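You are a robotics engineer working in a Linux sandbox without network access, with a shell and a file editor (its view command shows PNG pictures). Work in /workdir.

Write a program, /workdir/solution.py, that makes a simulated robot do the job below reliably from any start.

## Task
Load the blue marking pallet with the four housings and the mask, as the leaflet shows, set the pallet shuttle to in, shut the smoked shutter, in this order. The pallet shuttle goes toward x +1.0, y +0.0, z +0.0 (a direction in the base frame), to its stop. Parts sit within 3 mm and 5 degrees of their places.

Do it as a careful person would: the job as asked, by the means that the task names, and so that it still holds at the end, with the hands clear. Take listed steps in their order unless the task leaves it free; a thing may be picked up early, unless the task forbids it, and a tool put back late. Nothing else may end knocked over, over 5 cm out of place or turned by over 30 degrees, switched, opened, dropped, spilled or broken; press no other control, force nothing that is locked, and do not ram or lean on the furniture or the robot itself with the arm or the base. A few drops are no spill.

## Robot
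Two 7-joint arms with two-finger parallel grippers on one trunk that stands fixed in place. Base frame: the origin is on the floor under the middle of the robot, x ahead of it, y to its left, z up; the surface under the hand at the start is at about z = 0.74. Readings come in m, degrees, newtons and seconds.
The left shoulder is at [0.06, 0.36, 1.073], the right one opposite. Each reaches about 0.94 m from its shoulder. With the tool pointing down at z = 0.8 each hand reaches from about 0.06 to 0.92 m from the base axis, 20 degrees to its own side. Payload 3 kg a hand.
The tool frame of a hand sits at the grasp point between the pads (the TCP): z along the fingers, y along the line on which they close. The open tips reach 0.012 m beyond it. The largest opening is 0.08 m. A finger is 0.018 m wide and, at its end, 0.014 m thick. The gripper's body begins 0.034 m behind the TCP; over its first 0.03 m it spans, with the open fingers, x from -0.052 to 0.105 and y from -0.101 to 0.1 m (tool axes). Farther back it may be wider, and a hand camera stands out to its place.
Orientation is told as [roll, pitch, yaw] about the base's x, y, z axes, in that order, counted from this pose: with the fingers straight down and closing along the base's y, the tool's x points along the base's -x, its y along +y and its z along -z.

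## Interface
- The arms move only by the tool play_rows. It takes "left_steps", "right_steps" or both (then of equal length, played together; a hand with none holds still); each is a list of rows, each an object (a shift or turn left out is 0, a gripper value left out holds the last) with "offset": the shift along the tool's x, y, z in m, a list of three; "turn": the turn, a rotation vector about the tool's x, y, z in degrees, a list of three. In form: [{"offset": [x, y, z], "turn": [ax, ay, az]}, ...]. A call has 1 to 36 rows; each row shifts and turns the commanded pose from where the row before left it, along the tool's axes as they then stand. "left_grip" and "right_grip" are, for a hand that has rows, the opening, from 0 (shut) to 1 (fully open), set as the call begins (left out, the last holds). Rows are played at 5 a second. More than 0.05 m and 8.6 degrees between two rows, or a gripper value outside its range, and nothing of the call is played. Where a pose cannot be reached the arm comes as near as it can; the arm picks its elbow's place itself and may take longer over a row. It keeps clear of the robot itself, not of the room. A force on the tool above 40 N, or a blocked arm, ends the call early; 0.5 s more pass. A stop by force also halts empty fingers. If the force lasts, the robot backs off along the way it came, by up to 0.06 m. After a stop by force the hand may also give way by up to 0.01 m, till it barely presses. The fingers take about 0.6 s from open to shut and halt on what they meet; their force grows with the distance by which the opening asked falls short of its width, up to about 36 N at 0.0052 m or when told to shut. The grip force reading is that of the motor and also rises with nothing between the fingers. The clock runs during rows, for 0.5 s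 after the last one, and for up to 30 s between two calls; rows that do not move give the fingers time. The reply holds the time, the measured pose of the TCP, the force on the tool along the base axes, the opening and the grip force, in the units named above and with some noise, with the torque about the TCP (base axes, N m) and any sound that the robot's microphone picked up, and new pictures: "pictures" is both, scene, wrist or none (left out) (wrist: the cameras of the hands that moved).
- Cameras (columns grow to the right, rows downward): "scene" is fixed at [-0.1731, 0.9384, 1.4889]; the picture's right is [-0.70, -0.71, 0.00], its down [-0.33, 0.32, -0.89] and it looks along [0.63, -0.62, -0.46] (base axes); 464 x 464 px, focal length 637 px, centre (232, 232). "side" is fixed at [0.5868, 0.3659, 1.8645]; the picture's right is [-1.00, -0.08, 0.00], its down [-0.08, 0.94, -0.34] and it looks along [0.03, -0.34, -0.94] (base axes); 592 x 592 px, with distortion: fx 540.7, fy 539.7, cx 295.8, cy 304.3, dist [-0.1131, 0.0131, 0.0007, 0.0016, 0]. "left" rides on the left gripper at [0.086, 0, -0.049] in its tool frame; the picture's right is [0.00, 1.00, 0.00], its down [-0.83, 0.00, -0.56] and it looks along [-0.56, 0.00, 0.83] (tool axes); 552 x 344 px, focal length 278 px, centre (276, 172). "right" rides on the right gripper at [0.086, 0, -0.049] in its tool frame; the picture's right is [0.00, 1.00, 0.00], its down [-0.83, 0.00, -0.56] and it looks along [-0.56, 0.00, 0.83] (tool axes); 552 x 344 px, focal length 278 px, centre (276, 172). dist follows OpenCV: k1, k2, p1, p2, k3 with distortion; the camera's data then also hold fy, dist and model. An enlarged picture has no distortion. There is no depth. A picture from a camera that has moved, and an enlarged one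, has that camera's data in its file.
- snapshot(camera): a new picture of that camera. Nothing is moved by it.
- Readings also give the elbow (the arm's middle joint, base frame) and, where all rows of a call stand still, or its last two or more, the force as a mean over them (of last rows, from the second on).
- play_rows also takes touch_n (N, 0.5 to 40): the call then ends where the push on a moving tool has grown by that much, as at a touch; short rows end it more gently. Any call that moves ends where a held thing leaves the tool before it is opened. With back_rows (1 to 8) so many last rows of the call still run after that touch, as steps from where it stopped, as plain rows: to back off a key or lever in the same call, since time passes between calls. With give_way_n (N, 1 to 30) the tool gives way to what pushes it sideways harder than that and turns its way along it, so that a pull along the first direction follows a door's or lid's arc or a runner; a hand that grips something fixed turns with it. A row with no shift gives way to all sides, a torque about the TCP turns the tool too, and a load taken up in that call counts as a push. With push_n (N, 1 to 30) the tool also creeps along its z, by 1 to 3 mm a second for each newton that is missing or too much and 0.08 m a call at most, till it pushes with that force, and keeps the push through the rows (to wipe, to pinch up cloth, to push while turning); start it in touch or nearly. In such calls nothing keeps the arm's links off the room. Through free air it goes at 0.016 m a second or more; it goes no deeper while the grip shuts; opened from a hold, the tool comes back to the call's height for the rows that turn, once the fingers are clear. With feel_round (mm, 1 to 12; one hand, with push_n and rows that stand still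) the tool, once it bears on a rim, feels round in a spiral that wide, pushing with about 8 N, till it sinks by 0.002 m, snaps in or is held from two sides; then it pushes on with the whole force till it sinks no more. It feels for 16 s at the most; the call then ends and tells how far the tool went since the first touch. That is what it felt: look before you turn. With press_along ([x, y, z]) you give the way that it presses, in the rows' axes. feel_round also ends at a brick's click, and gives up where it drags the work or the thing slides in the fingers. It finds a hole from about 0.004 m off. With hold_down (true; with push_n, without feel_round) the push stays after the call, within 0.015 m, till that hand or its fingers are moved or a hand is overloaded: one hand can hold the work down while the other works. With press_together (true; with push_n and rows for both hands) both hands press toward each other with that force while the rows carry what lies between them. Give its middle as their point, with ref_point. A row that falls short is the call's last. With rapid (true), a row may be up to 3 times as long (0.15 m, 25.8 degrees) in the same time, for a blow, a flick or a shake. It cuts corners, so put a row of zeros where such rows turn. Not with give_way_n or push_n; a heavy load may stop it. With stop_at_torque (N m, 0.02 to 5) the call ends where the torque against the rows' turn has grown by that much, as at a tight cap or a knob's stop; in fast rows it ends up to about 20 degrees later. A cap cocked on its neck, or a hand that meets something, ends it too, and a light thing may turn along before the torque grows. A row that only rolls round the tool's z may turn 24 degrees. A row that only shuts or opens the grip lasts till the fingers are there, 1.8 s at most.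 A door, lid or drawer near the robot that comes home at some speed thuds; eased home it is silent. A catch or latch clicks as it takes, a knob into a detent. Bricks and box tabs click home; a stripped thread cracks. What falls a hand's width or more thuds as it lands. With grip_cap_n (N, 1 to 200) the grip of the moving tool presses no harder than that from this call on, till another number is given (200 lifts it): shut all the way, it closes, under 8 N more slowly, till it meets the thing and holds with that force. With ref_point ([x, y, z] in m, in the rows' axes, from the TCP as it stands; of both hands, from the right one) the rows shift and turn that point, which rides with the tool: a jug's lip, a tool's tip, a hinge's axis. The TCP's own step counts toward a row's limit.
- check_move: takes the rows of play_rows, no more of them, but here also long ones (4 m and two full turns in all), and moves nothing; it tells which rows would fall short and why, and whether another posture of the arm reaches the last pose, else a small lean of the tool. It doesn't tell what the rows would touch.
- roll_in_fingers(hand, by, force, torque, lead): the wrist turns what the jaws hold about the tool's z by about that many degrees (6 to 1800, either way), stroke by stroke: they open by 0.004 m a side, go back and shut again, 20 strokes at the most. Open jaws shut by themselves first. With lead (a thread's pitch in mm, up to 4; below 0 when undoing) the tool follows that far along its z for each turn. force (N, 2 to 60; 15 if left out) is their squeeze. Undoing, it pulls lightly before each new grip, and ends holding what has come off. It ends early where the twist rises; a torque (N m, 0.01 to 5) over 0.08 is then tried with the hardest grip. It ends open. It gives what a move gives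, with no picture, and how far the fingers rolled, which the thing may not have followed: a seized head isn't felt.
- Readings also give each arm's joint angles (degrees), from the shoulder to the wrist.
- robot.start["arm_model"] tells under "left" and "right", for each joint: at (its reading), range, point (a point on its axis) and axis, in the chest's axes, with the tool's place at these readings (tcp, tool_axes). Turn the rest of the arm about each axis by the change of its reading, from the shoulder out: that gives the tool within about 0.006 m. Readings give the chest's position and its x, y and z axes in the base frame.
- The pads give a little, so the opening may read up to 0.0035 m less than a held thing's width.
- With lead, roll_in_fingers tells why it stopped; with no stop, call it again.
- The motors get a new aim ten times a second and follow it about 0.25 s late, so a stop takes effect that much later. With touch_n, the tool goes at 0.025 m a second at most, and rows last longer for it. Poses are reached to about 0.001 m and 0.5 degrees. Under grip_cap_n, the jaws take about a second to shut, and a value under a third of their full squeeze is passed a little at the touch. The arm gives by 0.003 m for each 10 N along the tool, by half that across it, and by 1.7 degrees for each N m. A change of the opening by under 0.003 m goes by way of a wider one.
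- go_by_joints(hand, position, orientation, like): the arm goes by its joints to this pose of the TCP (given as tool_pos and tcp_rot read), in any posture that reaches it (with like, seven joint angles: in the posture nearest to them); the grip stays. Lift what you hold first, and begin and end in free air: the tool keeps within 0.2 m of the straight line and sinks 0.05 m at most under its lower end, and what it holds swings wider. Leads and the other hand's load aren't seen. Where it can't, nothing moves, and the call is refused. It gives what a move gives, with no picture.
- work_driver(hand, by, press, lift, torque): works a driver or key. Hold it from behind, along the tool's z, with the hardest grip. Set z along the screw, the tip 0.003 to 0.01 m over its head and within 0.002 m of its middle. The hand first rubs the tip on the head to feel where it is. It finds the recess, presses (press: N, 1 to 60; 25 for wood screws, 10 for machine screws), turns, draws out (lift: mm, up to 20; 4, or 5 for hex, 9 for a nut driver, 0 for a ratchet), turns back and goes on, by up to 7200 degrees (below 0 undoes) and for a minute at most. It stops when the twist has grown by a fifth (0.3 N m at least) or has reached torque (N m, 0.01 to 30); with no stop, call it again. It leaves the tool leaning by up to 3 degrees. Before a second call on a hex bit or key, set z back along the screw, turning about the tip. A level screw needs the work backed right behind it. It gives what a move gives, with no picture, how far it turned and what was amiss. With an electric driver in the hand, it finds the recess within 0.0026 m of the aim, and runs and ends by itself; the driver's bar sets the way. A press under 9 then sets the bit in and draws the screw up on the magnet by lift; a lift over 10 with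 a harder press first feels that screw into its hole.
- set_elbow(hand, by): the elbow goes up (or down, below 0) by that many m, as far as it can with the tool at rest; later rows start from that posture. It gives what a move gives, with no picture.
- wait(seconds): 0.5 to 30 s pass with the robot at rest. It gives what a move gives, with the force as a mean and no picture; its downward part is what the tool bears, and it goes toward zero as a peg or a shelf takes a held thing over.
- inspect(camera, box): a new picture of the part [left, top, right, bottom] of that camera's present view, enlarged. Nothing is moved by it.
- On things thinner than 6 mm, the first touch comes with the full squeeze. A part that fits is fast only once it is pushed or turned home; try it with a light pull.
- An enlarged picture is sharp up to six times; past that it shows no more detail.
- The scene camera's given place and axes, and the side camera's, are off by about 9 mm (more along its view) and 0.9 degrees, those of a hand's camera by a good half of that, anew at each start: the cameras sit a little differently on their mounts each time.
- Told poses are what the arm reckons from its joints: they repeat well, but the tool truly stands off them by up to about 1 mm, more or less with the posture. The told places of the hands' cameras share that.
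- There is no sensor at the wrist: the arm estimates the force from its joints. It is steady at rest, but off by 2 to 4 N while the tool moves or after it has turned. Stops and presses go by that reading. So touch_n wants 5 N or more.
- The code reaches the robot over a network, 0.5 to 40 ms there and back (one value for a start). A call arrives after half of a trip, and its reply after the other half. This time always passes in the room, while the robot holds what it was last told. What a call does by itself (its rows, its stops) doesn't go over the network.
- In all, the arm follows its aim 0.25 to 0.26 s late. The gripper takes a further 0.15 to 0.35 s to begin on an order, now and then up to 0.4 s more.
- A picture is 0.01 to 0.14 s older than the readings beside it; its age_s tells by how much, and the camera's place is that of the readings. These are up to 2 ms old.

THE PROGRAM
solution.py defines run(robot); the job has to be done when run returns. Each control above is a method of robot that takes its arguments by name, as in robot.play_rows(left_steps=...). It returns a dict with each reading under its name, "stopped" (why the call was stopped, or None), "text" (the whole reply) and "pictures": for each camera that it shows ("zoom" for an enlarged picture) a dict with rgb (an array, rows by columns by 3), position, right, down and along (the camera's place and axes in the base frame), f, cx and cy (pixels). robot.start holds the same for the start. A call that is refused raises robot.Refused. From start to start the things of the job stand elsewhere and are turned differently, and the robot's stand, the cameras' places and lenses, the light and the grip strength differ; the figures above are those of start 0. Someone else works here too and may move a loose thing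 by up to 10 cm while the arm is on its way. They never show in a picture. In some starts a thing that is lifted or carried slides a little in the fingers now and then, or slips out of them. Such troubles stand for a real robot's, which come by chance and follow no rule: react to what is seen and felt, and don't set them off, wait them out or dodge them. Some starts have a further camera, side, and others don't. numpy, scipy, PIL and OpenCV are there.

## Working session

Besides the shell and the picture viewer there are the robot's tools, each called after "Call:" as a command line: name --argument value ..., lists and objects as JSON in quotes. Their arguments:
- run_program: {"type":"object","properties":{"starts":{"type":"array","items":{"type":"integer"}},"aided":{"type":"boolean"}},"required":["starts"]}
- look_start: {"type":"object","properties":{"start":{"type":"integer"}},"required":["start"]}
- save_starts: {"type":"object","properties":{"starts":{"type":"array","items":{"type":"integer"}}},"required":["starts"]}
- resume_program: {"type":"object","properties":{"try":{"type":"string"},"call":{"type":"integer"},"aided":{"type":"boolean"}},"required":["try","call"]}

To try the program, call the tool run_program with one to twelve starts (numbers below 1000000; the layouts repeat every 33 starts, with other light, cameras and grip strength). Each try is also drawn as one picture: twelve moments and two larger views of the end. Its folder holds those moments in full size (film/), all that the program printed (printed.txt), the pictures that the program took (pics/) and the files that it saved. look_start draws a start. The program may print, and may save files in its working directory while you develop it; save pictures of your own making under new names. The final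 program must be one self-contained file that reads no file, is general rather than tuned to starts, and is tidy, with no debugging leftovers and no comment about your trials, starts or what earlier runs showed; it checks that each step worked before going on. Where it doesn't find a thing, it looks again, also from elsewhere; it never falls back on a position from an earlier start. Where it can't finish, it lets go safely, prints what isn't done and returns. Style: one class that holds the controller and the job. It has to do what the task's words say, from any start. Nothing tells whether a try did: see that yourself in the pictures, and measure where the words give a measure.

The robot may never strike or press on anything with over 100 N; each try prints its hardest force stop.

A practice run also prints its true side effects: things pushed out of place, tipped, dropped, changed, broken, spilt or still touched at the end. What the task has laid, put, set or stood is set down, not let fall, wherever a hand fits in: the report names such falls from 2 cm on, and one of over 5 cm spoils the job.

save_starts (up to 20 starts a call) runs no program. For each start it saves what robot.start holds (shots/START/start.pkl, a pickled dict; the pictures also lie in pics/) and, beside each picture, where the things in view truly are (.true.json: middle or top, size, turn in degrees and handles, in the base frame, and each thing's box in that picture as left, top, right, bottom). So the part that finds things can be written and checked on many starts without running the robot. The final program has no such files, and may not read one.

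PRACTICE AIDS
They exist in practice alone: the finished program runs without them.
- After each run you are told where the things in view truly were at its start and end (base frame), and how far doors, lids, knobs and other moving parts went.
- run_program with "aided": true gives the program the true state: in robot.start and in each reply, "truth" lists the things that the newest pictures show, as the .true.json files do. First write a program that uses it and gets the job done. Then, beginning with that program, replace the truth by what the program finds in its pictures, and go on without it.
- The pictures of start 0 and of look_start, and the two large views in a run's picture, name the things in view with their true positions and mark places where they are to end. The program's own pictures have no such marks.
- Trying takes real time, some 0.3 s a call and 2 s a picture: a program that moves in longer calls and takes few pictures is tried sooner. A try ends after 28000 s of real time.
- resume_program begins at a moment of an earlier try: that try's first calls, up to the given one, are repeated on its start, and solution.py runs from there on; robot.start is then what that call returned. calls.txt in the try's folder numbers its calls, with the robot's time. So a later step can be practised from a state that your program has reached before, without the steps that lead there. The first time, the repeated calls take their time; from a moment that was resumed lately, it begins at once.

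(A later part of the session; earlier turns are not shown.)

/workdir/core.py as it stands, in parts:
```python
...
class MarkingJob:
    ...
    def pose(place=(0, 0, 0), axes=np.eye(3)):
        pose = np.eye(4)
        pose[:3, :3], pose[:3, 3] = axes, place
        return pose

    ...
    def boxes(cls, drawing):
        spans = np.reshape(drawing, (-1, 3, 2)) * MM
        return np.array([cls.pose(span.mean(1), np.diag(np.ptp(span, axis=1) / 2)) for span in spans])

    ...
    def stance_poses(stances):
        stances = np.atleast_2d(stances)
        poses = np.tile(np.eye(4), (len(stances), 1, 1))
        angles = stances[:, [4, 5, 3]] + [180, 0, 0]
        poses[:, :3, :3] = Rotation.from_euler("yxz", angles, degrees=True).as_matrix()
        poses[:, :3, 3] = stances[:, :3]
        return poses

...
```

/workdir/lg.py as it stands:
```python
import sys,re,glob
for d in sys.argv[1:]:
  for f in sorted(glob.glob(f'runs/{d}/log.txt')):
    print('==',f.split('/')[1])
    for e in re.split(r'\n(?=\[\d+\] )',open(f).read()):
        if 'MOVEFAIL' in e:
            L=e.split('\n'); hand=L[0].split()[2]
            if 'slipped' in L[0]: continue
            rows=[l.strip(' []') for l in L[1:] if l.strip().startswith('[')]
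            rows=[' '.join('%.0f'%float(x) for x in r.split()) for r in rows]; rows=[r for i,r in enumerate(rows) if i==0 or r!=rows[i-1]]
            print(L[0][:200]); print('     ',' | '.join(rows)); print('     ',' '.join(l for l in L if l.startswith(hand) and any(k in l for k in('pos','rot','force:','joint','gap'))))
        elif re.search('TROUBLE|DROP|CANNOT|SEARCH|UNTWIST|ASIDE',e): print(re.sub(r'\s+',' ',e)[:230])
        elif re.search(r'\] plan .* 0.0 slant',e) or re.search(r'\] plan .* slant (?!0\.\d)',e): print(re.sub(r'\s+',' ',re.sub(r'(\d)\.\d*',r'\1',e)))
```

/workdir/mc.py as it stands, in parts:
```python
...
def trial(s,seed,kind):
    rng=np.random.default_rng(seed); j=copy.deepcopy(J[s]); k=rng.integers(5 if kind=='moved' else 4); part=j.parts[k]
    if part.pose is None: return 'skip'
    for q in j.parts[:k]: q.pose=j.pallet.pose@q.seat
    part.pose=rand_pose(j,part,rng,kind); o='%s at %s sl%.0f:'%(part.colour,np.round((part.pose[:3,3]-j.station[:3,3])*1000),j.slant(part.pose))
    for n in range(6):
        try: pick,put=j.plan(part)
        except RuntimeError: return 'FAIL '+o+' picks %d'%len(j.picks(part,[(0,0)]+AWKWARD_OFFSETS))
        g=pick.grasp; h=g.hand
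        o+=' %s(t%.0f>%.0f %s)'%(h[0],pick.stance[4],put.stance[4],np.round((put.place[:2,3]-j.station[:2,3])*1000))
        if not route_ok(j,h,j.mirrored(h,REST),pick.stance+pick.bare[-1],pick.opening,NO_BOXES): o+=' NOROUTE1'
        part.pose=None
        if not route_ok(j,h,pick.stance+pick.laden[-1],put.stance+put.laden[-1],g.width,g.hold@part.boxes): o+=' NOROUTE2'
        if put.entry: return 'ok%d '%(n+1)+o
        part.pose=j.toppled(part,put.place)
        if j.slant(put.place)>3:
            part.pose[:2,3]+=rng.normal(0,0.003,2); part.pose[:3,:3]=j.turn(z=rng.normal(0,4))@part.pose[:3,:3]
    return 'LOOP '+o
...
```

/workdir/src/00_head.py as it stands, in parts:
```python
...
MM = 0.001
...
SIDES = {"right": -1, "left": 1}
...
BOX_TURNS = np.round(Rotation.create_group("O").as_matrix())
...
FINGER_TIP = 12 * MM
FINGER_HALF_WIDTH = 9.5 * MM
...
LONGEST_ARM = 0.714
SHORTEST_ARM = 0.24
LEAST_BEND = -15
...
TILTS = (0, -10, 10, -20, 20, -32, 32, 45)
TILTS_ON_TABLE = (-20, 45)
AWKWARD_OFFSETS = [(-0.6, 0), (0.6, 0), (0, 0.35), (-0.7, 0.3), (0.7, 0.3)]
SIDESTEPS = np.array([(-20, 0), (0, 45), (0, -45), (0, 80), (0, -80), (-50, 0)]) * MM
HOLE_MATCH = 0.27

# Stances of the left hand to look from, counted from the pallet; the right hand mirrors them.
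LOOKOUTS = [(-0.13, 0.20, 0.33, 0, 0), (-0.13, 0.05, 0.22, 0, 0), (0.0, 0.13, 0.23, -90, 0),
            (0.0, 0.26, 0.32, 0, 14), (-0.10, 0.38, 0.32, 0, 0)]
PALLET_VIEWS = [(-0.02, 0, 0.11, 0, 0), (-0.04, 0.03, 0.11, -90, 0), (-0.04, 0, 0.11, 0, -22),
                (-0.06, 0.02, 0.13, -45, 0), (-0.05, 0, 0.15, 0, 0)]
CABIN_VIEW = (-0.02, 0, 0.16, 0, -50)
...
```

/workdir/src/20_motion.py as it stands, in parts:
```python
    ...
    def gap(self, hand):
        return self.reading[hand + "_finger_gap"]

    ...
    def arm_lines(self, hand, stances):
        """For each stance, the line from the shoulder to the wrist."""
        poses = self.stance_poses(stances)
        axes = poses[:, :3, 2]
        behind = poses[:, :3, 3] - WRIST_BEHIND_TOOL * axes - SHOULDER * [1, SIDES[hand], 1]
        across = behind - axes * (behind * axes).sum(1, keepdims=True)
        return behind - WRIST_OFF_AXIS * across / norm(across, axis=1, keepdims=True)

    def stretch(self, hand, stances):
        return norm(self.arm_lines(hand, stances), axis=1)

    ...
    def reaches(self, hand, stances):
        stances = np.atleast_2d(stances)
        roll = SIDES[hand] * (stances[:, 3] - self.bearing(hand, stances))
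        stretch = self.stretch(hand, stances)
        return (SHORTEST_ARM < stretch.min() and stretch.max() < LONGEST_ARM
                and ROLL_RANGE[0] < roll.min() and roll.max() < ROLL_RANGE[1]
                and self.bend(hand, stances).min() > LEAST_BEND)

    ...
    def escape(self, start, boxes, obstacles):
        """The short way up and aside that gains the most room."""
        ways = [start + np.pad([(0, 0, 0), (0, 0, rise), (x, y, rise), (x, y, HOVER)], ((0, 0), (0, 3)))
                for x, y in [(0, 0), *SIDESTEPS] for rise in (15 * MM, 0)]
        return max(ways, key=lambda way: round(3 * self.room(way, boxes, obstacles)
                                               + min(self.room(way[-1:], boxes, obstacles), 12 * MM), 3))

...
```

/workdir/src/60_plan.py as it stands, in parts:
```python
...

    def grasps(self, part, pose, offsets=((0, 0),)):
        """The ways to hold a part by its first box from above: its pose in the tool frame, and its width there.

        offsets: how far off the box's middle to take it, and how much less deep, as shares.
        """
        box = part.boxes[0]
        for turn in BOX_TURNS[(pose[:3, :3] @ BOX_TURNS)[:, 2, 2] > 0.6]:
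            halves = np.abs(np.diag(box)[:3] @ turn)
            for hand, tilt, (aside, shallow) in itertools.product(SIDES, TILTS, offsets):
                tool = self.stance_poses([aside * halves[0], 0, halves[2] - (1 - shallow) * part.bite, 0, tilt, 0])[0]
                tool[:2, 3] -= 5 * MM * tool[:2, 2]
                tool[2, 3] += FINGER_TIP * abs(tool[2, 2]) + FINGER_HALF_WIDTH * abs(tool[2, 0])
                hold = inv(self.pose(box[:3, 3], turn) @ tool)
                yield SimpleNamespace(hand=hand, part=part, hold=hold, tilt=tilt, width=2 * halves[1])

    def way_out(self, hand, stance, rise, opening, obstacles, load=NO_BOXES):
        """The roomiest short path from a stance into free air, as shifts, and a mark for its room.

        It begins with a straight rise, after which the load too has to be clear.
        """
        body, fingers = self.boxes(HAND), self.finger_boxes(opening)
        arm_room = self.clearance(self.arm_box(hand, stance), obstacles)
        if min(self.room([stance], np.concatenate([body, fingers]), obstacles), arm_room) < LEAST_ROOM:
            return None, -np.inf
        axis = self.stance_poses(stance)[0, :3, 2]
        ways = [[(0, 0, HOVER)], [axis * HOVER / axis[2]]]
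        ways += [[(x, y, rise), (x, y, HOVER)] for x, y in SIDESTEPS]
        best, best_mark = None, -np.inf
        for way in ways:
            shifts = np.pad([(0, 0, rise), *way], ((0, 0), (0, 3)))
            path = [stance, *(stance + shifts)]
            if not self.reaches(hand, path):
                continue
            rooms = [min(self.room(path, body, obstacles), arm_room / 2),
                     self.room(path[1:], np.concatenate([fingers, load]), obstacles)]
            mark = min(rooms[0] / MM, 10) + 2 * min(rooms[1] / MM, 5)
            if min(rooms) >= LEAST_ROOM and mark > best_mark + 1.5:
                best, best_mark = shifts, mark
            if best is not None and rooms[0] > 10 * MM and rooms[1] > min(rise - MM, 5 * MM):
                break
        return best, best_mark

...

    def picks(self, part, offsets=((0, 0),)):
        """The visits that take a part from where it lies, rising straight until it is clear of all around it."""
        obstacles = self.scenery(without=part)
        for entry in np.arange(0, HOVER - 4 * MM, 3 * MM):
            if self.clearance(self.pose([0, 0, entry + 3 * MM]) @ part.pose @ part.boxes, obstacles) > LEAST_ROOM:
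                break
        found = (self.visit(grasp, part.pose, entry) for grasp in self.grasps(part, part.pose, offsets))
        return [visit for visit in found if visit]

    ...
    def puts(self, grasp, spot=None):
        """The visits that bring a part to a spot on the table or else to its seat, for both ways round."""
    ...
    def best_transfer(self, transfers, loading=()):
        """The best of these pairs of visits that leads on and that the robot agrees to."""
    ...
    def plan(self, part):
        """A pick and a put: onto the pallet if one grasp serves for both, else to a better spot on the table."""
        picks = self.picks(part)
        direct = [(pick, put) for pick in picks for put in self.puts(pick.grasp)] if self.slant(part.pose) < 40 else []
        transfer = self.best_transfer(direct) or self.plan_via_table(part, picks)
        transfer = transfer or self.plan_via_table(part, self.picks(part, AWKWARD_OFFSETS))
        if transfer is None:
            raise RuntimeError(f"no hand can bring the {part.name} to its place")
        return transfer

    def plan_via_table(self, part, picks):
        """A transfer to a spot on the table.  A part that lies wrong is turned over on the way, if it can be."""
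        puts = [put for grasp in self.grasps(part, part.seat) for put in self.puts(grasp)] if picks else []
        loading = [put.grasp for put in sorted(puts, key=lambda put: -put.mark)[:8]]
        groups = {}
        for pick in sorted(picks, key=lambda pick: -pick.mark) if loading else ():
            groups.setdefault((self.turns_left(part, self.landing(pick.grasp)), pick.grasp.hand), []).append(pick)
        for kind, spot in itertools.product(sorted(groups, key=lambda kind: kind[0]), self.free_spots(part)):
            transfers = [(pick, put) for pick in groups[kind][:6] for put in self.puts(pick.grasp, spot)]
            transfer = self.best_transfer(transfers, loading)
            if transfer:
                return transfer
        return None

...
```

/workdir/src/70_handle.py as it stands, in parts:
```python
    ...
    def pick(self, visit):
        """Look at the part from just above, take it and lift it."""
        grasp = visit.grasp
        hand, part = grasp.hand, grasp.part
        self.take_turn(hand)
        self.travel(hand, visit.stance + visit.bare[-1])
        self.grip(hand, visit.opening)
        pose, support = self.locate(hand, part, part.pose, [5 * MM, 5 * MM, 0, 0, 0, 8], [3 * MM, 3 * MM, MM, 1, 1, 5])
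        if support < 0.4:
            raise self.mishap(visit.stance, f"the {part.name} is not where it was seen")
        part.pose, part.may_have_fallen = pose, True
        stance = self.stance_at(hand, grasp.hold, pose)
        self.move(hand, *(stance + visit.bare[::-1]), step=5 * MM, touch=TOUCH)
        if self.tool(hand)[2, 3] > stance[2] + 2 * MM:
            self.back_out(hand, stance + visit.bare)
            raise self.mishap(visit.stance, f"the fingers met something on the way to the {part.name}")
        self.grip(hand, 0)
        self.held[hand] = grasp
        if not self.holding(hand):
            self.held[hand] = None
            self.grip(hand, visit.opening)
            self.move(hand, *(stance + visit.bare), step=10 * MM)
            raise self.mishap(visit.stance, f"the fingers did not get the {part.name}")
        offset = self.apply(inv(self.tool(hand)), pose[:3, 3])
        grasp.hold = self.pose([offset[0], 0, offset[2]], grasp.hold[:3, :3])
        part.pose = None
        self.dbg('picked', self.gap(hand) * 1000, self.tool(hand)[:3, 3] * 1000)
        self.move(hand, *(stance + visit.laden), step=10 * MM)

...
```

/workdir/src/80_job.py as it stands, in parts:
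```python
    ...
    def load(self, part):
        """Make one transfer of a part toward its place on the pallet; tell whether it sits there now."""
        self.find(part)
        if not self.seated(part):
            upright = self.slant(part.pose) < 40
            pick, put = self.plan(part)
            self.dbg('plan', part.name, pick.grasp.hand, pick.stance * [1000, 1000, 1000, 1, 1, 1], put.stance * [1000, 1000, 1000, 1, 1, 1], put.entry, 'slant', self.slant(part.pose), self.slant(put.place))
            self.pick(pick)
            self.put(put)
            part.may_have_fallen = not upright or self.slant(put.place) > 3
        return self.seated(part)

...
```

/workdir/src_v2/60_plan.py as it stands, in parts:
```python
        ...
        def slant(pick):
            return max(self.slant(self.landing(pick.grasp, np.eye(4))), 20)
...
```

```bash
cd /workdir && python3 - <<'E'
def sub(f,a,b,n=1):
    s=open('src/'+f).read(); assert s.count(a)>=1,(f,a); open('src/'+f,'w').write(s.replace(a,b) if n==0 else s.replace(a,b,n))
def between(f,a,b,new):
    s=open('src/'+f).read(); i=s.index(a); k=s.index(b,i) if b else len(s); open('src/'+f,'w').write(s[:i]+new+s[k:])
sub('00_head.py','SHORTEST_ARM = 0.24','SHORTEST_ARM = 0.228')
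sub('20_motion.py','''        stretch = self.stretch(hand, stances)
        return (SHORTEST_ARM < stretch.min() and stretch.max() < LONGEST_ARM
''','''        lines = self.arm_lines(hand, stances)
        on_the_way_down = np.maximum(lines, [-np.inf, -np.inf, 0])
        return (SHORTEST_ARM < norm(on_the_way_down, axis=1).min() and norm(lines, axis=1).max() < LONGEST_ARM
''')
between('00_head.py','AWKWARD_OFFSETS =','SIDESTEPS','''SIDESTEPS_MARK
''')
sub('00_head.py','SIDESTEPS_MARK\n','')
sub('00_head.py','''HOLE_MATCH = 0.27
''','''HOLE_MATCH = 0.27

# Styles of grasp: how far off the middle and how much less deep (as shares), and how far askew (degrees).
SQUARE_GRASP = [(0, 0, 0)]
AWKWARD_GRASPS = [(-0.6, 0, 0), (0.6, 0, 0), (0, 0.35, 0), (-0.7, 0.3, 0), (0.7, 0.3, 0)]
SKEW_GRASPS = [(0, shallow, skew) for shallow in (0, 0.35) for skew in (-15, 15, -30, 30, 45)]
''')
between('60_plan.py','    def grasps(','    def way_out(','''    def grasps(self, part, pose, styles=SQUARE_GRASP):
        """The ways to hold a part by its first box from above: its pose in the tool frame, and its width there."""
        box = part.boxes[0]
        for turn in BOX_TURNS[(pose[:3, :3] @ BOX_TURNS)[:, 2, 2] > 0.6]:
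            halves = np.abs(np.diag(box)[:3] @ turn)
            for hand, tilt, (aside, shallow, skew) in itertools.product(SIDES, TILTS, styles):
                depth = (1 - shallow) * part.bite
                tool = self.stance_poses([aside * halves[0], 0, halves[2] - depth, skew, tilt, 0])[0]
                tool[:2, 3] -= 5 * MM * tool[:2, 2]
                tool[2, 3] += FINGER_TIP * abs(tool[2, 2]) + FINGER_HALF_WIDTH * abs(tool[2, 0])
                yield SimpleNamespace(hand=hand, part=part, tilt=tilt, skew=skew, least_width=2 * halves[1],
                                      width=2 * halves @ np.abs(tool[:3, 1]),
                                      hold=inv(self.pose(box[:3, 3], turn) @ tool))

''')
sub('60_plan.py','def picks(self, part, offsets=((0, 0),)):','def picks(self, part, styles):')
sub('60_plan.py','self.grasps(part, part.pose, offsets))','self.grasps(part, part.pose, styles))')
between('60_plan.py','        picks = self.picks(part)\n','    def plan_via_table','''        for styles in (SQUARE_GRASP, AWKWARD_GRASPS, SKEW_GRASPS):
            picks = self.picks(part, styles)
            loadable = picks if styles is SQUARE_GRASP and self.slant(part.pose) < 40 else []
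            transfer = self.best_transfer([(pick, put) for pick in loadable for put in self.puts(pick.grasp)])
            transfer = transfer or self.plan_via_table(part, picks)
            if transfer:
                return transfer
        raise RuntimeError(f"no hand can bring the {part.name} to its place")

''')
sub('70_handle.py','''        self.held[hand] = grasp
''','''        grasp.width = np.clip(self.gap(hand) + MM, grasp.least_width, grasp.width)
        self.held[hand] = grasp
''')
sub('80_job.py','''            upright = self.slant(part.pose) < 40
            pick, put = self.plan(part)
''','''            pick, put = self.plan(part)
            in_doubt = self.slant(part.pose) > 40 or self.slant(put.place) > 3 or pick.grasp.skew != 0
''')
sub('80_job.py','part.may_have_fallen = not upright or self.slant(put.place) > 3','part.may_have_fallen = in_doubt')
E
sed -i 's/len(j.picks(part,\[(0,0)\]+AWKWARD_OFFSETS))/len(j.picks(part,SQUARE_GRASP+AWKWARD_GRASPS+SKEW_GRASPS))/; s/o+=. %s(t%.0f>%.0f %s).%(h\[0\],/o+=" %s(t%.0f>%.0f %s)"%(h[0]+(" SKEW%d"%g.skew if g.skew else ""),/' mc.py
./build.sh dev_job.py; export OMP_NUM_THREADS=1; (timeout 500 python3 mc.py fallen 60 230 > v/mc2.txt 2>&1 &) ; timeout 500 python3 mc.py moved 0 300 > v/mc3.txt 2>&1; timeout 200 python3 t4.py > v/t4.txt 2>&1;  grep 'FAIL\|NOROUTE' v/t4.txt | cut -c1-200; for f in v/mc2.txt v/mc3.txt; do awk '{print $4}' $f | sort | uniq -c | tr '\n' ' '; echo; grep 'FAIL\|LOOP\|NOROUTE\|Error\|ok[56]\|SKEW' $f | cut -c1-110; done
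```

```text
     11 FAIL      17 ok1      55 ok2      54 ok3       7 ok4 
      3 FAIL     267 ok1      30 ok2 
12 12 0.69 ok2 gold at [ 100 -205 -29] sl0: r SKEW30(t32>32 [-145 75]) r(t10>10 [ 0 -48]) 3s
56 23 0.79 FAIL silver at [ 140 -195 -29] sl0: picks 0 0s
132 0 0.69 ok2 grey at [212 212 -40] sl0: l SKEW15(t-20>-20 [ 0 190]) l(t-0>-0 [0 0]) 2s
150 18 0.58 ok2 black at [249 170 -29] sl0: l SKEW45(t-20>-20 [-145 75]) l(t-0>-0 [ 0 -17]) 2s
168 3 0.43 FAIL silver at [ 146 -172 -29] sl0: picks 0 1s
179 14 0.64 FAIL grey at [285 189 -40] sl0: picks 0 0s
276 12 0.69 ok2 gold at [ 107 -172 -29] sl0: r SKEW-15(t32>32 [ 0 -190]) r(t10>10 [ 0 -48]) 1sgrep: v/mc2.txt: binary file matches
```

```bash
cd /workdir && pgrep -af mc.py; grep -a 'FAIL\|LOOP\|NOROUTE\|Error\|ok[56]\|SKEW' v/mc2.txt | tr -d '\0' | cut -c1-110
```

```text
4526 timeout 500 python3 mc.py fallen 60 230
67 1 0.69 FAIL gold at [ 59 -97 -21] sl180: picks 0 1s
78 12 0.69 ok4 black at [148 154 -29] sl180: l SKEW30(t-20>45 [ 0 190]) l(t-0>-0 [-145 75]) l(t-10>45 [-145 -7
84 18 0.58 FAIL black at [178 150 -29] sl180: picks 0 1s
102 3 0.43 ok3 silver at [ 71 -117 -20] sl90: r SKEW30(t-20>-20 [-145 75]) r(t-10>45 [-145 75]) l(t0>-0 [ 0 17
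109 10 0.73 FAIL black at [ 39 119 -21] sl180: picks 0 1s
112 13 0.69 FAIL red at [ 57 93 -20] sl90: picks 0 1s
116 17 0.73 FAIL red at [-147 -29 -29] sl0: picks 0 3s
131 32 0.69 FAIL silver at [ 77 1 -21] sl180: picks 0 1s
135 3 0.43 ok2 silver at [ 128 -214 -29] sl0: r SKEW15(t20>20 [-145 75]) l(t-20>-20 [ 0 17]) 2s
136 4 0.54 ok3 gold at [ 57 -112 -20] sl90: r SKEW-30(t-10>-10 [-145 -75]) r(t-10>45 [-145 75]) l(t10>10 [ 0 -
148 16 0.43 FAIL red at [ 77 109 -21] sl180: picks 0 2s
150 18 0.58 FAIL black at [ 76 5 -20] sl90: picks 0 2s
176 11 0.73 FAIL red at [-155 -30 -29] sl0: picks 0 4s
177 12 0.69 FAIL black at [105 94 -21] sl180: picks 0 1s
184 19 0.43 FAIL silver at [ 69 10 -21] sl0: picks 0 2s
186 21 0.54 ok2 red at [ 53 122 -21] sl0: l SKEW-30(t20>20 [-145 75]) l(t-10>-10 [ 0 48]) 2s
```

Call:
run_program --starts '[35,46,47,48,49,50,51,52,53,54]'

```text
start 35: the program ran to its end; ended at 388 s after 240 calls; force stops 0; side effects: none; picture: runs/018_start35/film.png
truly, at the start (base frame, m): sensor housing middle [0.348, 0.22, 0.751], turned 111.0 degrees; sensor housing middle [0.436, -0.233, 0.751], turned 135.0 degrees; sensor housing middle [0.559, 0.395, 0.751], turned 165.0 degrees; sensor housing middle [0.46, -0.168, 0.751], turned 65.0 degrees; marking mask middle [0.651, 0.256, 0.751], turned -26.0 degrees; pallet shuttle middle [0.473, 0.04, 0.763], slid to 0.0 (shut 0.0, open 0.195); smoked shutter middle [0.618, 0.04, 0.894], slid to 0.0846 (shut 0.0, open 0.085); leaflet middle [0.833, -0.318, 0.873], turned -91.0 degrees; marking pallet middle [0.485, 0.04, 0.785], turned -90.0 degrees
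truly, at the end (base frame, m): sensor housing middle [0.68, 0.088, 0.782], turned 90.0 degrees; sensor housing middle [0.68, 0.056, 0.782], turned 90.0 degrees; sensor housing middle [0.68, 0.023, 0.782], turned 90.0 degrees; sensor housing middle [0.68, -0.008, 0.782], turned 90.0 degrees; marking mask middle [0.681, 0.04, 0.804], turned 90.0 degrees; pallet shuttle middle [0.668, 0.04, 0.763], slid to 0.195 (shut 0.0, open 0.195); smoked shutter middle [0.618, 0.04, 0.81], slid to -0.0 (shut 0.0, open 0.085)
truly, parts that move: pallet shuttle slides from 0 (shut) to 195 (open) mm: 0 at the start, 0 to 195 on the way, 195 at the end; smoked shutter slides from 0 (shut) to 85 (open) mm: 84.6 at the start, -0 to 84.7 on the way, -0 at the end
Done: the pallet is loaded, the shuttle is in and the shutter is shut.

start 46: the program ran to its end; ended at 812 s after 463 calls; force stops 0; side effects: none; picture: runs/018_start46/film.png
truly, at the start (base frame, m): sensor housing middle [0.694, 0.157, 0.751], turned 62.0 degrees; sensor housing middle [0.614, -0.256, 0.751], turned 48.0 degrees; sensor housing middle [0.541, 0.154, 0.751], turned 90.0 degrees; sensor housing middle [0.688, -0.232, 0.751], turned -112.0 degrees; marking mask middle [0.608, 0.391, 0.751], turned 173.0 degrees; pallet shuttle middle [0.673, -0.01, 0.763], slid to 0.0 (shut 0.0, open 0.195); smoked shutter middle [0.818, -0.01, 0.894], slid to 0.0846 (shut 0.0, open 0.085); marking pallet middle [0.685, -0.01, 0.785], turned -90.0 degrees
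truly, at the end (base frame, m): sensor housing middle [0.685, 0.037, 0.782], turned 90.0 degrees; sensor housing middle [0.685, 0.006, 0.782], turned 90.0 degrees; sensor housing middle [0.685, -0.027, 0.782], turned 90.0 degrees; sensor housing middle [0.685, -0.059, 0.782], turned -90.0 degrees; marking mask middle [0.606, 0.391, 0.751], turned 173.0 degrees; pallet shuttle middle [0.673, -0.01, 0.763], slid to -0.0 (shut 0.0, open 0.195); smoked shutter middle [0.818, -0.01, 0.894], slid to 0.0846 (shut 0.0, open 0.085)
truly, parts that move: pallet shuttle slides from 0 (shut) to 195 (open) mm: 0 at the start, 0 to 0.2 on the way, -0 at the end; smoked shutter slides from 0 (shut) to 85 (open) mm: 84.6 at the start, 84.6 to 84.6 on the way, 84.6 at the end
Not done: load the mask, set the shuttle to in, shut the shutter.

start 47: the program ran to its end; ended at 452 s after 261 calls; force stops 0; side effects: none; picture: runs/018_start47/film.png
truly, at the start (base frame, m): sensor housing middle [0.575, 0.219, 0.751], turned 91.0 degrees; sensor housing middle [0.521, -0.231, 0.751], turned -30.0 degrees; sensor housing middle [0.519, 0.151, 0.751], turned -73.0 degrees; sensor housing middle [0.596, -0.214, 0.751], turned 61.0 degrees; marking mask middle [0.83, 0.215, 0.751], turned 177.0 degrees; pallet shuttle middle [0.623, -0.01, 0.763], slid to 0.0 (shut 0.0, open 0.195); smoked shutter middle [0.768, -0.01, 0.894], slid to 0.0846 (shut 0.0, open 0.085); marking pallet middle [0.635, -0.01, 0.785], turned -90.0 degrees
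truly, at the end (base frame, m): sensor housing middle [0.83, 0.037, 0.782], turned 90.0 degrees; sensor housing middle [0.83, 0.007, 0.782], turned -90.0 degrees; sensor housing middle [0.83, -0.028, 0.782], turned -90.0 degrees; sensor housing middle [0.83, -0.058, 0.782], turned 90.0 degrees; marking mask middle [0.831, -0.011, 0.804], turned -90.0 degrees; pallet shuttle middle [0.818, -0.01, 0.763], slid to 0.195 (shut 0.0, open 0.195); smoked shutter middle [0.768, -0.01, 0.81], slid to -0.0 (shut 0.0, open 0.085)
truly, parts that move: pallet shuttle slides from 0 (shut) to 195 (open) mm: 0 at the start, 0 to 195 on the way, 195 at the end; smoked shutter slides from 0 (shut) to 85 (open) mm: 84.6 at the start, -0 to 84.6 on the way, -0 at the end
Done: the pallet is loaded, the shuttle is in and the shutter is shut.

start 48: the program ran to its end; ended at 328 s after 207 calls; force stops 0; side effects: none; picture: runs/018_start48/film.png
truly, at the start (base frame, m): sensor housing middle [0.533, 0.196, 0.751], turned -103.0 degrees; sensor housing middle [0.434, -0.19, 0.751], turned -171.0 degrees; sensor housing middle [0.463, 0.258, 0.751], turned 80.0 degrees; sensor housing middle [0.534, -0.193, 0.751], turned -95.0 degrees; marking mask middle [0.777, 0.252, 0.751], turned 163.0 degrees; pallet shuttle middle [0.523, -0.01, 0.763], slid to 0.0 (shut 0.0, open 0.195); smoked shutter middle [0.668, -0.01, 0.894], slid to 0.0846 (shut 0.0, open 0.085); marking pallet middle [0.535, -0.01, 0.785], turned -90.0 degrees
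truly, at the end (base frame, m): sensor housing middle [0.73, 0.038, 0.782], turned -90.0 degrees; sensor housing middle [0.73, 0.007, 0.782], turned -90.0 degrees; sensor housing middle [0.731, -0.027, 0.782], turned 90.0 degrees; sensor housing middle [0.73, -0.058, 0.782], turned -90.0 degrees; marking mask middle [0.731, -0.01, 0.804], turned 90.0 degrees; pallet shuttle middle [0.718, -0.01, 0.763], slid to 0.195 (shut 0.0, open 0.195); smoked shutter middle [0.668, -0.01, 0.81], slid to -0.0 (shut 0.0, open 0.085)
truly, parts that move: pallet shuttle slides from 0 (shut) to 195 (open) mm: 0 at the start, 0 to 195 on the way, 195 at the end; smoked shutter slides from 0 (shut) to 85 (open) mm: 84.6 at the start, -0 to 84.6 on the way, -0 at the end
Done: the pallet is loaded, the shuttle is in and the shutter is shut.

start 49: the program ran to its end; ended at 934 s after 558 calls; force stops 0; side effects: none; picture: runs/018_start49/film.png
truly, at the start (base frame, m): sensor housing middle [0.544, 0.174, 0.751], turned -162.0 degrees; sensor housing middle [0.385, -0.21, 0.751], turned 101.0 degrees; sensor housing middle [0.352, 0.185, 0.751], turned 107.0 degrees; sensor housing middle [0.428, -0.303, 0.751], turned -1.0 degrees; marking mask middle [0.666, 0.266, 0.751], turned 21.0 degrees; pallet shuttle middle [0.423, -0.01, 0.763], slid to 0.0 (shut 0.0, open 0.195); smoked shutter middle [0.568, -0.01, 0.894], slid to 0.0846 (shut 0.0, open 0.085); leaflet middle [0.687, -0.369, 0.873], turned -86.0 degrees; marking pallet middle [0.435, -0.01, 0.785], turned -90.0 degrees
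truly, at the end (base frame, m): sensor housing middle [0.63, 0.037, 0.782], turned -90.0 degrees; sensor housing middle [0.63, 0.006, 0.782], turned 90.0 degrees; sensor housing middle [0.631, -0.028, 0.782], turned 90.0 degrees; sensor housing middle [0.631, -0.058, 0.782], turned -90.0 degrees; marking mask middle [0.63, -0.01, 0.804], turned -89.0 degrees; pallet shuttle middle [0.618, -0.01, 0.763], slid to 0.195 (shut 0.0, open 0.195); smoked shutter middle [0.568, -0.01, 0.81], slid to -0.0 (shut 0.0, open 0.085)
truly, parts that move: pallet shuttle slides from 0 (shut) to 195 (open) mm: 0 at the start, 0 to 195 on the way, 195 at the end; smoked shutter slides from 0 (shut) to 85 (open) mm: 84.6 at the start, -0 to 84.6 on the way, -0 at the end
Done: the pallet is loaded, the shuttle is in and the shutter is shut.

start 50: the program ran to its end; ended at 566 s after 357 calls; force stops 0; side effects: none; picture: runs/018_start50/film.png
truly, at the start (base frame, m): sensor housing middle [0.583, -0.078, 0.751], turned 113.0 degrees; sensor housing middle [0.803, -0.372, 0.751], turned -107.0 degrees; sensor housing middle [0.78, 0.384, 0.751], turned -117.0 degrees; sensor housing middle [0.569, -0.148, 0.751], turned 166.0 degrees; marking mask middle [0.719, 0.203, 0.751], turned 18.0 degrees; pallet shuttle middle [0.723, -0.01, 0.763], slid to 0.0 (shut 0.0, open 0.195); smoked shutter middle [0.868, -0.01, 0.894], slid to 0.0846 (shut 0.0, open 0.085)
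truly, at the end (base frame, m): sensor housing middle [0.93, 0.039, 0.782], turned 90.0 degrees; sensor housing middle [0.93, 0.008, 0.782], turned -89.0 degrees; sensor housing middle [0.93, -0.026, 0.782], turned -90.0 degrees; sensor housing middle [0.93, -0.057, 0.782], turned 90.0 degrees; marking mask middle [0.93, -0.009, 0.804], turned 91.0 degrees; pallet shuttle middle [0.918, -0.01, 0.763], slid to 0.195 (shut 0.0, open 0.195); smoked shutter middle [0.868, -0.01, 0.81], slid to -0.0 (shut 0.0, open 0.085)
truly, parts that move: pallet shuttle slides from 0 (shut) to 195 (open) mm: 0 at the start, 0 to 195 on the way, 195 at the end; smoked shutter slides from 0 (shut) to 85 (open) mm: 84.6 at the start, -0 to 84.7 on the way, -0 at the end
Done: the pallet is loaded, the shuttle is in and the shutter is shut.

start 51: the program ran to its end; ended at 330 s after 214 calls; force stops 0; side effects: none; picture: runs/018_start51/film.png
truly, at the start (base frame, m): sensor housing middle [0.658, 0.219, 0.751], turned 72.0 degrees; sensor housing middle [0.62, -0.148, 0.751], turned 124.0 degrees; sensor housing middle [0.757, 0.246, 0.751], turned -125.0 degrees; sensor housing middle [0.476, -0.14, 0.751], turned 91.0 degrees; marking mask middle [0.609, 0.317, 0.751], turned 179.0 degrees; pallet shuttle middle [0.573, 0.04, 0.763], slid to 0.0 (shut 0.0, open 0.195); smoked shutter middle [0.718, 0.04, 0.894], slid to 0.0846 (shut 0.0, open 0.085); marking pallet middle [0.585, 0.04, 0.785], turned -90.0 degrees; leaflet middle [0.899, -0.32, 0.873], turned -90.0 degrees
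truly, at the end (base frame, m): sensor housing middle [0.78, 0.088, 0.782], turned 90.0 degrees; sensor housing middle [0.78, 0.058, 0.782], turned 90.0 degrees; sensor housing middle [0.781, 0.024, 0.782], turned 90.0 degrees; sensor housing middle [0.781, -0.007, 0.782], turned 90.0 degrees; marking mask middle [0.781, 0.04, 0.804], turned 90.0 degrees; pallet shuttle middle [0.768, 0.04, 0.763], slid to 0.195 (shut 0.0, open 0.195); smoked shutter middle [0.718, 0.04, 0.81], slid to -0.0 (shut 0.0, open 0.085)
truly, parts that move: pallet shuttle slides from 0 (shut) to 195 (open) mm: 0 at the start, 0 to 195 on the way, 195 at the end; smoked shutter slides from 0 (shut) to 85 (open) mm: 84.6 at the start, 0 to 84.6 on the way, -0 at the end
Done: the pallet is loaded, the shuttle is in and the shutter is shut.

start 52: the program ran to its end; ended at 414 s after 261 calls; force stops 0; side effects: none; picture: runs/018_start52/film.png
truly, at the start (base frame, m): sensor housing middle [0.346, 0.166, 0.751], turned 132.0 degrees; sensor housing middle [0.402, -0.185, 0.751], turned -43.0 degrees; sensor housing middle [0.361, 0.35, 0.751], turned 161.0 degrees; sensor housing middle [0.519, -0.213, 0.751], turned 155.0 degrees; marking mask middle [0.586, 0.31, 0.751], turned 112.0 degrees; pallet shuttle middle [0.423, -0.01, 0.763], slid to 0.0 (shut 0.0, open 0.195); smoked shutter middle [0.568, -0.01, 0.894], slid to 0.0846 (shut 0.0, open 0.085); leaflet middle [0.744, -0.384, 0.873], turned -90.0 degrees; marking pallet middle [0.435, -0.01, 0.785], turned -90.0 degrees
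truly, at the end (base frame, m): sensor housing middle [0.63, 0.037, 0.782], turned 90.0 degrees; sensor housing middle [0.631, 0.007, 0.782], turned -90.0 degrees; sensor housing middle [0.63, -0.027, 0.782], turned 90.0 degrees; sensor housing middle [0.63, -0.059, 0.782], turned 90.0 degrees; marking mask middle [0.63, -0.01, 0.804], turned 90.0 degrees; pallet shuttle middle [0.618, -0.01, 0.763], slid to 0.195 (shut 0.0, open 0.195); smoked shutter middle [0.568, -0.01, 0.81], slid to -0.0 (shut 0.0, open 0.085)
truly, parts that move: pallet shuttle slides from 0 (shut) to 195 (open) mm: 0 at the start, 0 to 195 on the way, 195 at the end; smoked shutter slides from 0 (shut) to 85 (open) mm: 84.6 at the start, -0 to 84.6 on the way, -0 at the end
Done: the pallet is loaded, the shuttle is in and the shutter is shut.

start 53: the program ran to its end; ended at 315 s after 196 calls; force stops 0; side effects: none; picture: runs/018_start53/film.png
truly, at the start (base frame, m): sensor housing middle [0.482, 0.032, 0.751], turned 80.0 degrees; sensor housing middle [0.718, -0.311, 0.751], turned 32.0 degrees; sensor housing middle [0.564, 0.161, 0.751], turned 106.0 degrees; sensor housing middle [0.682, -0.255, 0.751], turned -91.0 degrees; marking mask middle [0.9, 0.299, 0.751], turned 179.0 degrees; pallet shuttle middle [0.623, -0.01, 0.763], slid to 0.0 (shut 0.0, open 0.195); smoked shutter middle [0.768, -0.01, 0.894], slid to 0.0846 (shut 0.0, open 0.085); marking pallet middle [0.635, -0.01, 0.785], turned -90.0 degrees
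truly, at the end (base frame, m): sensor housing middle [0.83, 0.039, 0.782], turned 90.0 degrees; sensor housing middle [0.83, 0.008, 0.782], turned 90.0 degrees; sensor housing middle [0.83, -0.026, 0.782], turned 90.0 degrees; sensor housing middle [0.83, -0.057, 0.782], turned -90.0 degrees; marking mask middle [0.83, -0.009, 0.804], turned -89.0 degrees; pallet shuttle middle [0.818, -0.01, 0.763], slid to 0.195 (shut 0.0, open 0.195); smoked shutter middle [0.768, -0.01, 0.81], slid to -0.0 (shut 0.0, open 0.085)
truly, parts that move: pallet shuttle slides from 0 (shut) to 195 (open) mm: 0 at the start, 0 to 195 on the way, 195 at the end; smoked shutter slides from 0 (shut) to 85 (open) mm: 84.6 at the start, -0 to 84.6 on the way, -0 at the end
Done: the pallet is loaded, the shuttle is in and the shutter is shut.

start 54: the program ran to its end; ended at 373 s after 220 calls; force stops 0; side effects: none; picture: runs/018_start54/film.png
truly, at the start (base frame, m): sensor housing middle [0.58, 0.17, 0.751], turned -141.0 degrees; sensor housing middle [0.522, -0.273, 0.751], turned -88.0 degrees; sensor housing middle [0.495, 0.265, 0.751], turned -4.0 degrees; sensor housing middle [0.652, -0.201, 0.751], turned 34.0 degrees; marking mask middle [0.791, 0.259, 0.751], turned -135.0 degrees; pallet shuttle middle [0.523, -0.01, 0.763], slid to 0.0 (shut 0.0, open 0.195); smoked shutter middle [0.668, -0.01, 0.894], slid to 0.0846 (shut 0.0, open 0.085); marking pallet middle [0.535, -0.01, 0.785], turned -90.0 degrees; leaflet middle [0.862, -0.371, 0.873], turned -95.0 degrees
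truly, at the end (base frame, m): sensor housing middle [0.73, 0.038, 0.782], turned -90.0 degrees; sensor housing middle [0.73, 0.007, 0.782], turned -90.0 degrees; sensor housing middle [0.73, -0.027, 0.782], turned -90.0 degrees; marking mask middle [0.73, -0.01, 0.804], turned -90.0 degrees; pallet shuttle middle [0.718, -0.01, 0.763], slid to 0.195 (shut 0.0, open 0.195); smoked shutter middle [0.668, -0.01, 0.81], slid to -0.0 (shut 0.0, open 0.085)
truly, parts that move: pallet shuttle slides from 0 (shut) to 195 (open) mm: 0 at the start, 0 to 195 on the way, 195 at the end; smoked shutter slides from 0 (shut) to 85 (open) mm: 84.6 at the start, -0 to 84.6 on the way, -0 at the end
Done: the pallet is loaded, the shuttle is in and the shutter is shut.
```

```bash
cd /workdir; python3 lg.py '018_*' | grep -v 'SEARCH holes' | cut -c1-150 | awk '/^==/{n=0} {n++; if(n<22)print}'
```

```text
== 018_start35
[162] TROUBLE the black housing slipped out of the fingers
[191] SEARCH black housing guess [470.14 388.86 750.99] found [470.66 388.99 750.08] tilt 0.03 mark 0.61 [36, 37, 38, 39, 40]
[343] UNTWIST left [130.5, 0.7, -130.5, 108.5, 0.1, 71.6, -0.3]
[348] UNTWISTED left [130.1, 0.3, -130.2, 108.6, 0.3, 71.5, -0.4] None
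[373] UNTWIST left [110.7, -70.0, -68.0, 102.9, -64.3, 105.4, 41.2]
[377] UNTWISTED left [5.4, -0.2, -5.3, 108.4, -0.4, 71.7, 0.1] None
== 018_start46
[123] TROUBLE the silver housing slipped out of the fingers
[170] SEARCH silver housing guess [ 630.21 -171.26 751.02] found [ 629.77 -171.65 753.01] tilt 4.39 mark 0.61 [37, 38, 39, 40, 41]
[170] plan silver housing right [ 629 -172 765 60 -4 0] [684 7 794 90 -0 0 ] 0 slant 4 0
[290] MOVEFAIL right the right hand fell short of its aim 
      686 -61 834 91 -10 0 | 360 -520 1120 0 0 0
      right_tcp_rot: [0.0, -0.2, -0.8] right_force: [-3.8, -0.9, 0.7] right_mean force: [-3.58, -0.89, 0.83] right_finger_gap: 0.0563 right_grip_force
[290] TROUBLE the right hand fell short of its aim
[309] TROUBLE the fingers met something on the way to the mask
[336] SEARCH mask guess [607.36 391.36 740.06] found [607.27 391.53 740.24] tilt 0.56 mark 0.54 [56, 57, 58, 59, 60]
[362] TROUBLE the fingers met something on the way to the mask
[385] SEARCH mask guess [607. 391.88 740.06] found [606.85 391.02 740.47] tilt 0.36 mark 0.53 [64, 65, 66, 67, 68]
[412] TROUBLE the fingers met something on the way to the mask
[435] SEARCH mask guess [607.27 392.15 740.06] found [607.5 391.22 739.46] tilt 0.29 mark 0.54 [72, 73, 74, 75, 76]
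[462] TROUBLE the fingers met something on the way to the mask
[484] SEARCH mask guess [607.33 392. 740.07] found [607.03 391.27 740.01] tilt 0.74 mark 0.55 [80, 81, 82, 83, 84]
[510] TROUBLE the fingers met something on the way to the mask
[534] SEARCH mask guess [607.14 391.76 740.06] found [607.08 391.39 740.35] tilt 0.68 mark 0.54 [88, 89, 90, 91, 92]
[559] TROUBLE the fingers met something on the way to the mask
[584] SEARCH mask guess [606.87 391.52 740.06] found [607.49 391.36 740.11] tilt 0.6 mark 0.55 [96, 97, 98, 99, 100]
[609] TROUBLE the fingers met something on the way to the mask
== 018_start47
[232] TROUBLE the fingers met something on the way to the mask
[259] SEARCH mask guess [831.61 215.74 740.03] found [830.35 216.13 740.74] tilt 0.29 mark 0.64 [38, 39, 40, 41, 42]
[287] TROUBLE the fingers met something on the way to the mask
[311] SEARCH mask guess [831.9 216.06 740.04] found [830.33 215.79 741.17] tilt 0.52 mark 0.64 [46, 47, 48, 49, 50]
[404] UNTWIST right [-123.5, 0.6, 123.6, 109.0, -0.5, 71.0, -0.1]
[408] UNTWISTED right [-123.1, 0.2, 123.3, 108.4, -0.4, 71.7, 0.3] None
[437] UNTWIST right [-129.1, 0.3, 129.2, 108.8, 0.2, 71.3, -0.1]
[442] UNTWISTED right [-129.0, 0.1, 128.9, 108.4, 0.2, 71.7, -0.1] None
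== 018_start48
[294] UNTWIST right [99.9, -38.7, -81.0, 105.5, -37.8, 83.3, 26.2]
[298] UNTWISTED right [8.1, -0.3, -8.2, 108.5, 0.1, 71.8, -0.2] None
== 018_start49
[66] plan red housing left [544 178 766 -71 -20 -0 ] [288 65 766 0 -20 0 ] 0 slant 0 0
[160] TROUBLE the silver housing slipped out of the fingers
[196] SEARCH silver housing guess [ 383.35 -210.56 751.01] found [ 382.4 -210.96 752.02] tilt 1.35 mark 0.69 [39, 40, 41, 42, 43]
[206] plan silver housing right [ 382 -211 764 98 -1 -0] [435 7 794 89 0 -0 ] 0 slant 1 0
[220] TROUBLE the silver housing slipped out of the fingers
[253] SEARCH silver housing guess [ 373.51 -205.15 751.01] found [ 372.75 -205.28 752.36] tilt 0.89 mark 0.71 [54, 55, 56, 57, 58]
[410] TROUBLE the fingers met something on the way to the mask
[435] SEARCH mask guess [664.39 265.28 740.03] found [662.56 265.69 741.92] tilt 0.76 mark 0.55 [72, 73, 74, 75, 76]
[463] TROUBLE the fingers met something on the way to the mask
[486] SEARCH mask guess [664.5 265.12 740.03] found [662.39 265.23 742.33] tilt 0.22 mark 0.6 [80, 81, 82, 83, 84]
[515] TROUBLE the fingers met something on the way to the mask
[544] SEARCH mask guess [665.07 265.28 740.02] found [662.78 265.68 741.91] tilt 0.22 mark 0.6 [88, 89, 90, 91, 92]
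[572] TROUBLE the fingers met something on the way to the mask
[594] SEARCH mask guess [664.65 265.19 740.05] found [662.89 265.23 741.32] tilt 0.46 mark 0.61 [96, 97, 98, 99, 100]
[619] TROUBLE the fingers met something on the way to the mask
[640] SEARCH mask guess [664.89 265.49 740.03] found [662.29 265.75 743.14] tilt 0.76 mark 0.56 [104, 105, 106, 107, 108]
[665] TROUBLE the fingers met something on the way to the mask
[690] SEARCH mask guess [664.38 265.43 740.04] found [661.68 265.88 742.58] tilt 0.38 mark 0.55 [112, 113, 114, 115, 116]
[714] TROUBLE the fingers met something on the way to the mask
[736] SEARCH mask guess [664.25 265.48 740.04] found [661.6 265.65 743.18] tilt 0.44 mark 0.57 [120, 121, 122, 123, 124]
== 018_start50
[75] TROUBLE the red housing is not where it was seen
[92] plan red housing right [576 -47 766 205 32 0 ] [587 65 766 180 32 0 ] 0 slant 0 0
[172] TROUBLE the fingers met something on the way to the silver housing
[216] SEARCH silver housing guess [ 806.56 -366.36 751.01] found [ 808.39 -366.79 751.11] tilt 3.21 mark 0.42 [48, 49, 50, 51, 52]
[216] plan silver housing right [ 807 -367 763 74 -2 -1] [734 6 794 90 0 -0 ] 0 slant 3 0
[233] TROUBLE the fingers met something on the way to the silver housing
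[275] SEARCH silver housing guess [ 806.08 -366.22 751.02] found [ 806.42 -367.69 751.35] tilt 2.47 mark 0.46 [64, 65, 66, 67, 68]
[275] plan silver housing right [ 806 -367 763 72 2 1] [734 6 794 90 0 -0 ] 0 slant 2 0
[292] TROUBLE the fingers met something on the way to the silver housing
[335] SEARCH silver housing guess [ 806.5 -366.84 751.01] found [ 805.79 -367.67 751.56] tilt 1.59 mark 0.46 [80, 81, 82, 83, 84]
[335] plan silver housing right [ 806 -367 764 71 1 0] [734 6 794 90 0 -0 ] 0 slant 1 0
[468] TROUBLE the mask is not where it was seen
== 018_start51
== 018_start52
[82] TROUBLE the red housing slipped out of the fingers
[113] SEARCH red housing guess [356.8 141.12 751.01] found [356.99 140.7 750.29] tilt 0.49 mark 0.61 [31, 32, 33, 34, 35]
[238] plan gold housing right [ 518 -213 766 64 -20 -0 ] [287 65 766 0 -20 0 ] 0 slant 0 0
[337] CANNOT right [[299.36 -9.74 827.08 0. -25. 0. ] [299.36 -9.74 787.08 0. -25. 0. ] [494.04 -9.74 787.08 0. -25. 0. ]] right hand would fall short
[337] CANNOT left [[299.36 -9.74 827.08 0. -25. 0. ] [299.36 -9.74 787.08 0. -25. 0. ] [494.04 -9.74 787.08 0. -25. 0. ]] left hand would fall short: 
[337] CANNOT right [[299.36 -9.74 827.08 0. -20. 0. ] [299.36 -9.74 787.08 0. -20. 0. ] [494.04 -9.74 787.08 0. -20. 0. ]] right hand would fall short
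[371] UNTWIST left [128.7, 0.6, -129.2, 108.9, 0.6, 71.4, -0.5]
[375] UNTWISTED left [128.5, 0.4, -128.6, 108.6, 0.5, 71.5, -0.1] None
[406] UNTWIST left [126.6, 0.6, -126.8, 108.6, 0.4, 71.5, -0.6]
[410] UNTWISTED left [126.6, 0.0, -126.5, 108.2, -0.2, 72.0, -0.1] None
== 018_start53
== 018_start54
[193] plan gold housing right [ 653 -200 766 -55 32 -0 ] [387 64 766 180 32 0 ] 0 slant 0 0
[311] MOVEFAIL right the right hand fell short of its aim 
      360 -520 1120 0 -0 0 | 400 -10 827 0 -0 0 | 400 -10 827 0 -25 0
      right_tcp_rot: [0.2, -24.3, 0.3] right_force: [0.6, -4.4, -2.7] right_mean force: [0.39, -4.42, -3.0] right_finger_gap: 0.056 right_grip_force: 
[311] TROUBLE the right hand fell short of its aim
[340] UNTWIST right [99.8, -38.9, -80.4, 105.8, -38.5, 83.8, 26.9]
[344] UNTWISTED right [3.1, -0.1, -3.2, 108.5, 0.1, 71.7, 0.1] None
```

```bash
cd /workdir && for s in 46 47 49 50; do echo == $s; grep -a -B4 'TROUBLE the fingers met' runs/018_start$s/log.txt | grep -a 'touch\| j \|fit' | sed 's/  */ /g' | cut -c1-215 | head -$([ $s = 46 ] && echo 9 || echo 6); done; grep -a ' j left' runs/018_start47/log.txt | awk -F'[][]' '$2>315 && $2<330' | sed 's/  */ /g'
```

```text
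== 46
[301] j left [606.8 391.81 799.06 82.9 -0. -0. ] [-15.1, 27.5, 10.9, 126.7, -12.2, 26.5, 88.5]
[304] fit 53 mask [608.51 391.06 741.37] [ 0.08 0.01 82.94] sup 0.94
[309] j left [608.54 391.06 800.37 82.94 0.01 0.08] [-14.2, 27.4, 10.2, 126.4, -11.4, 26.7, 88.1]
[355] j left [607.25 391.72 799.24 -97.09 -0.54 0.13] [-5.4, 27.0, 2.0, 127.0, -1.3, 25.7, -99.4]
[357] fit 61 mask [607.41 391.31 741.22] [ 0.12 -0.04 82.86] sup 0.88
[362] j left [607.45 391.29 800.22 -97.14 0.04 -0.12] [-5.4, 26.9, 2.1, 126.7, -2.2, 26.4, -98.5]
[404] j left [606.51 388.54 802.7 -97.17 31.65 0.08] [15.4, 28.7, -13.0, 124.5, -48.4, 35.3, -51.1]
[407] fit 69 mask [607.65 390.9 740.95] [ 0.06 -0.07 82.73] sup 0.92
[412] j left [607.33 388.24 803.16 -97.27 32.07 -0.06] [15.6, 28.8, -13.0, 124.2, -49.0, 36.0, -50.5]
== 47
[225] j left [830.11 216.81 799.02 -92.8 0. 0. ] [8.5, 64.9, 4.1, 55.7, -4.3, 59.4, -80.3]
[227] fit 35 mask [830.06 214.61 740.63] [ 0.11 -0.06 87.09] sup 0.9
[232] j left [830.1 214.59 799.63 -92.91 0.06 -0.11] [8.5, 64.6, 4.2, 56.2, -4.7, 59.0, -80.0]
[280] j left [830.45 217.95 802.26 87.15 20.29 0.03] [5.8, 63.7, 1.7, 58.8, 21.9, 57.8, 82.0]
[282] fit 43 mask [830.11 214.98 740.73] [ 0.22 0.14 87.07] sup 0.95
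[287] j left [830.28 216.74 802.25 87.07 20.14 0.22] [5.9, 63.5, 1.7, 59.1, 21.9, 57.6, 82.0]
== 49
[402] j left [666.23 268.43 799.05 -69.4 0. 0. ] [16.2, 34.7, -7.2, 112.5, 6.8, 32.7, -65.5]
[405] fit 69 mask [665.63 266.83 741.33] [ -0.36 -0.01 110.74] sup 0.86
[410] j left [665.52 266.79 800.33 -69.26 0.01 0.36] [17.5, 34.4, -8.3, 112.9, 7.7, 32.1, -65.6]
[455] j left [661.86 267.56 803.43 -69.45 -20.76 -0. ] [9.5, 32.6, -1.5, 116.8, 44.7, 26.8, -101.5]
[458] fit 77 mask [665.55 266.82 741.6 ] [ -0.38 0.17 110.92] sup 0.89
[463] j left [664.79 268.42 803.12 -69.08 -20.17 0.38] [9.1, 32.8, -1.0, 116.5, 43.8, 26.1, -100.4]
== 50
[164] j right [ 808.23 -371.32 803.5 73.12 0. -0. ] [5.7, 55.9, -9.4, 72.5, 9.9, 52.2, -78.9]
[167] fit 37 silver housing [ 802.38 -373.13 752.04] [ -0.43 -0.19 164.25] sup 0.87
[172] j right [ 802.4 -373.23 804.54 74.25 -0.43 0.19] [4.9, 54.5, -8.4, 74.8, 9.5, 51.0, -80.0]
[226] j right [ 807.9 -367.29 803.59 74.19 -2.83 -1.53] [-8.2, 54.6, 9.5, 75.6, -6.8, 48.2, -72.3]
[228] fit 53 silver housing [ 802.63 -372.87 752.27] [ -1.49 0.68 163.74] sup 0.87
[233] j right [ 802.4 -373.14 804.76 73.74 -1.49 -0.68] [-7.9, 53.7, 8.7, 76.7, -7.5, 48.9, -71.3]
```

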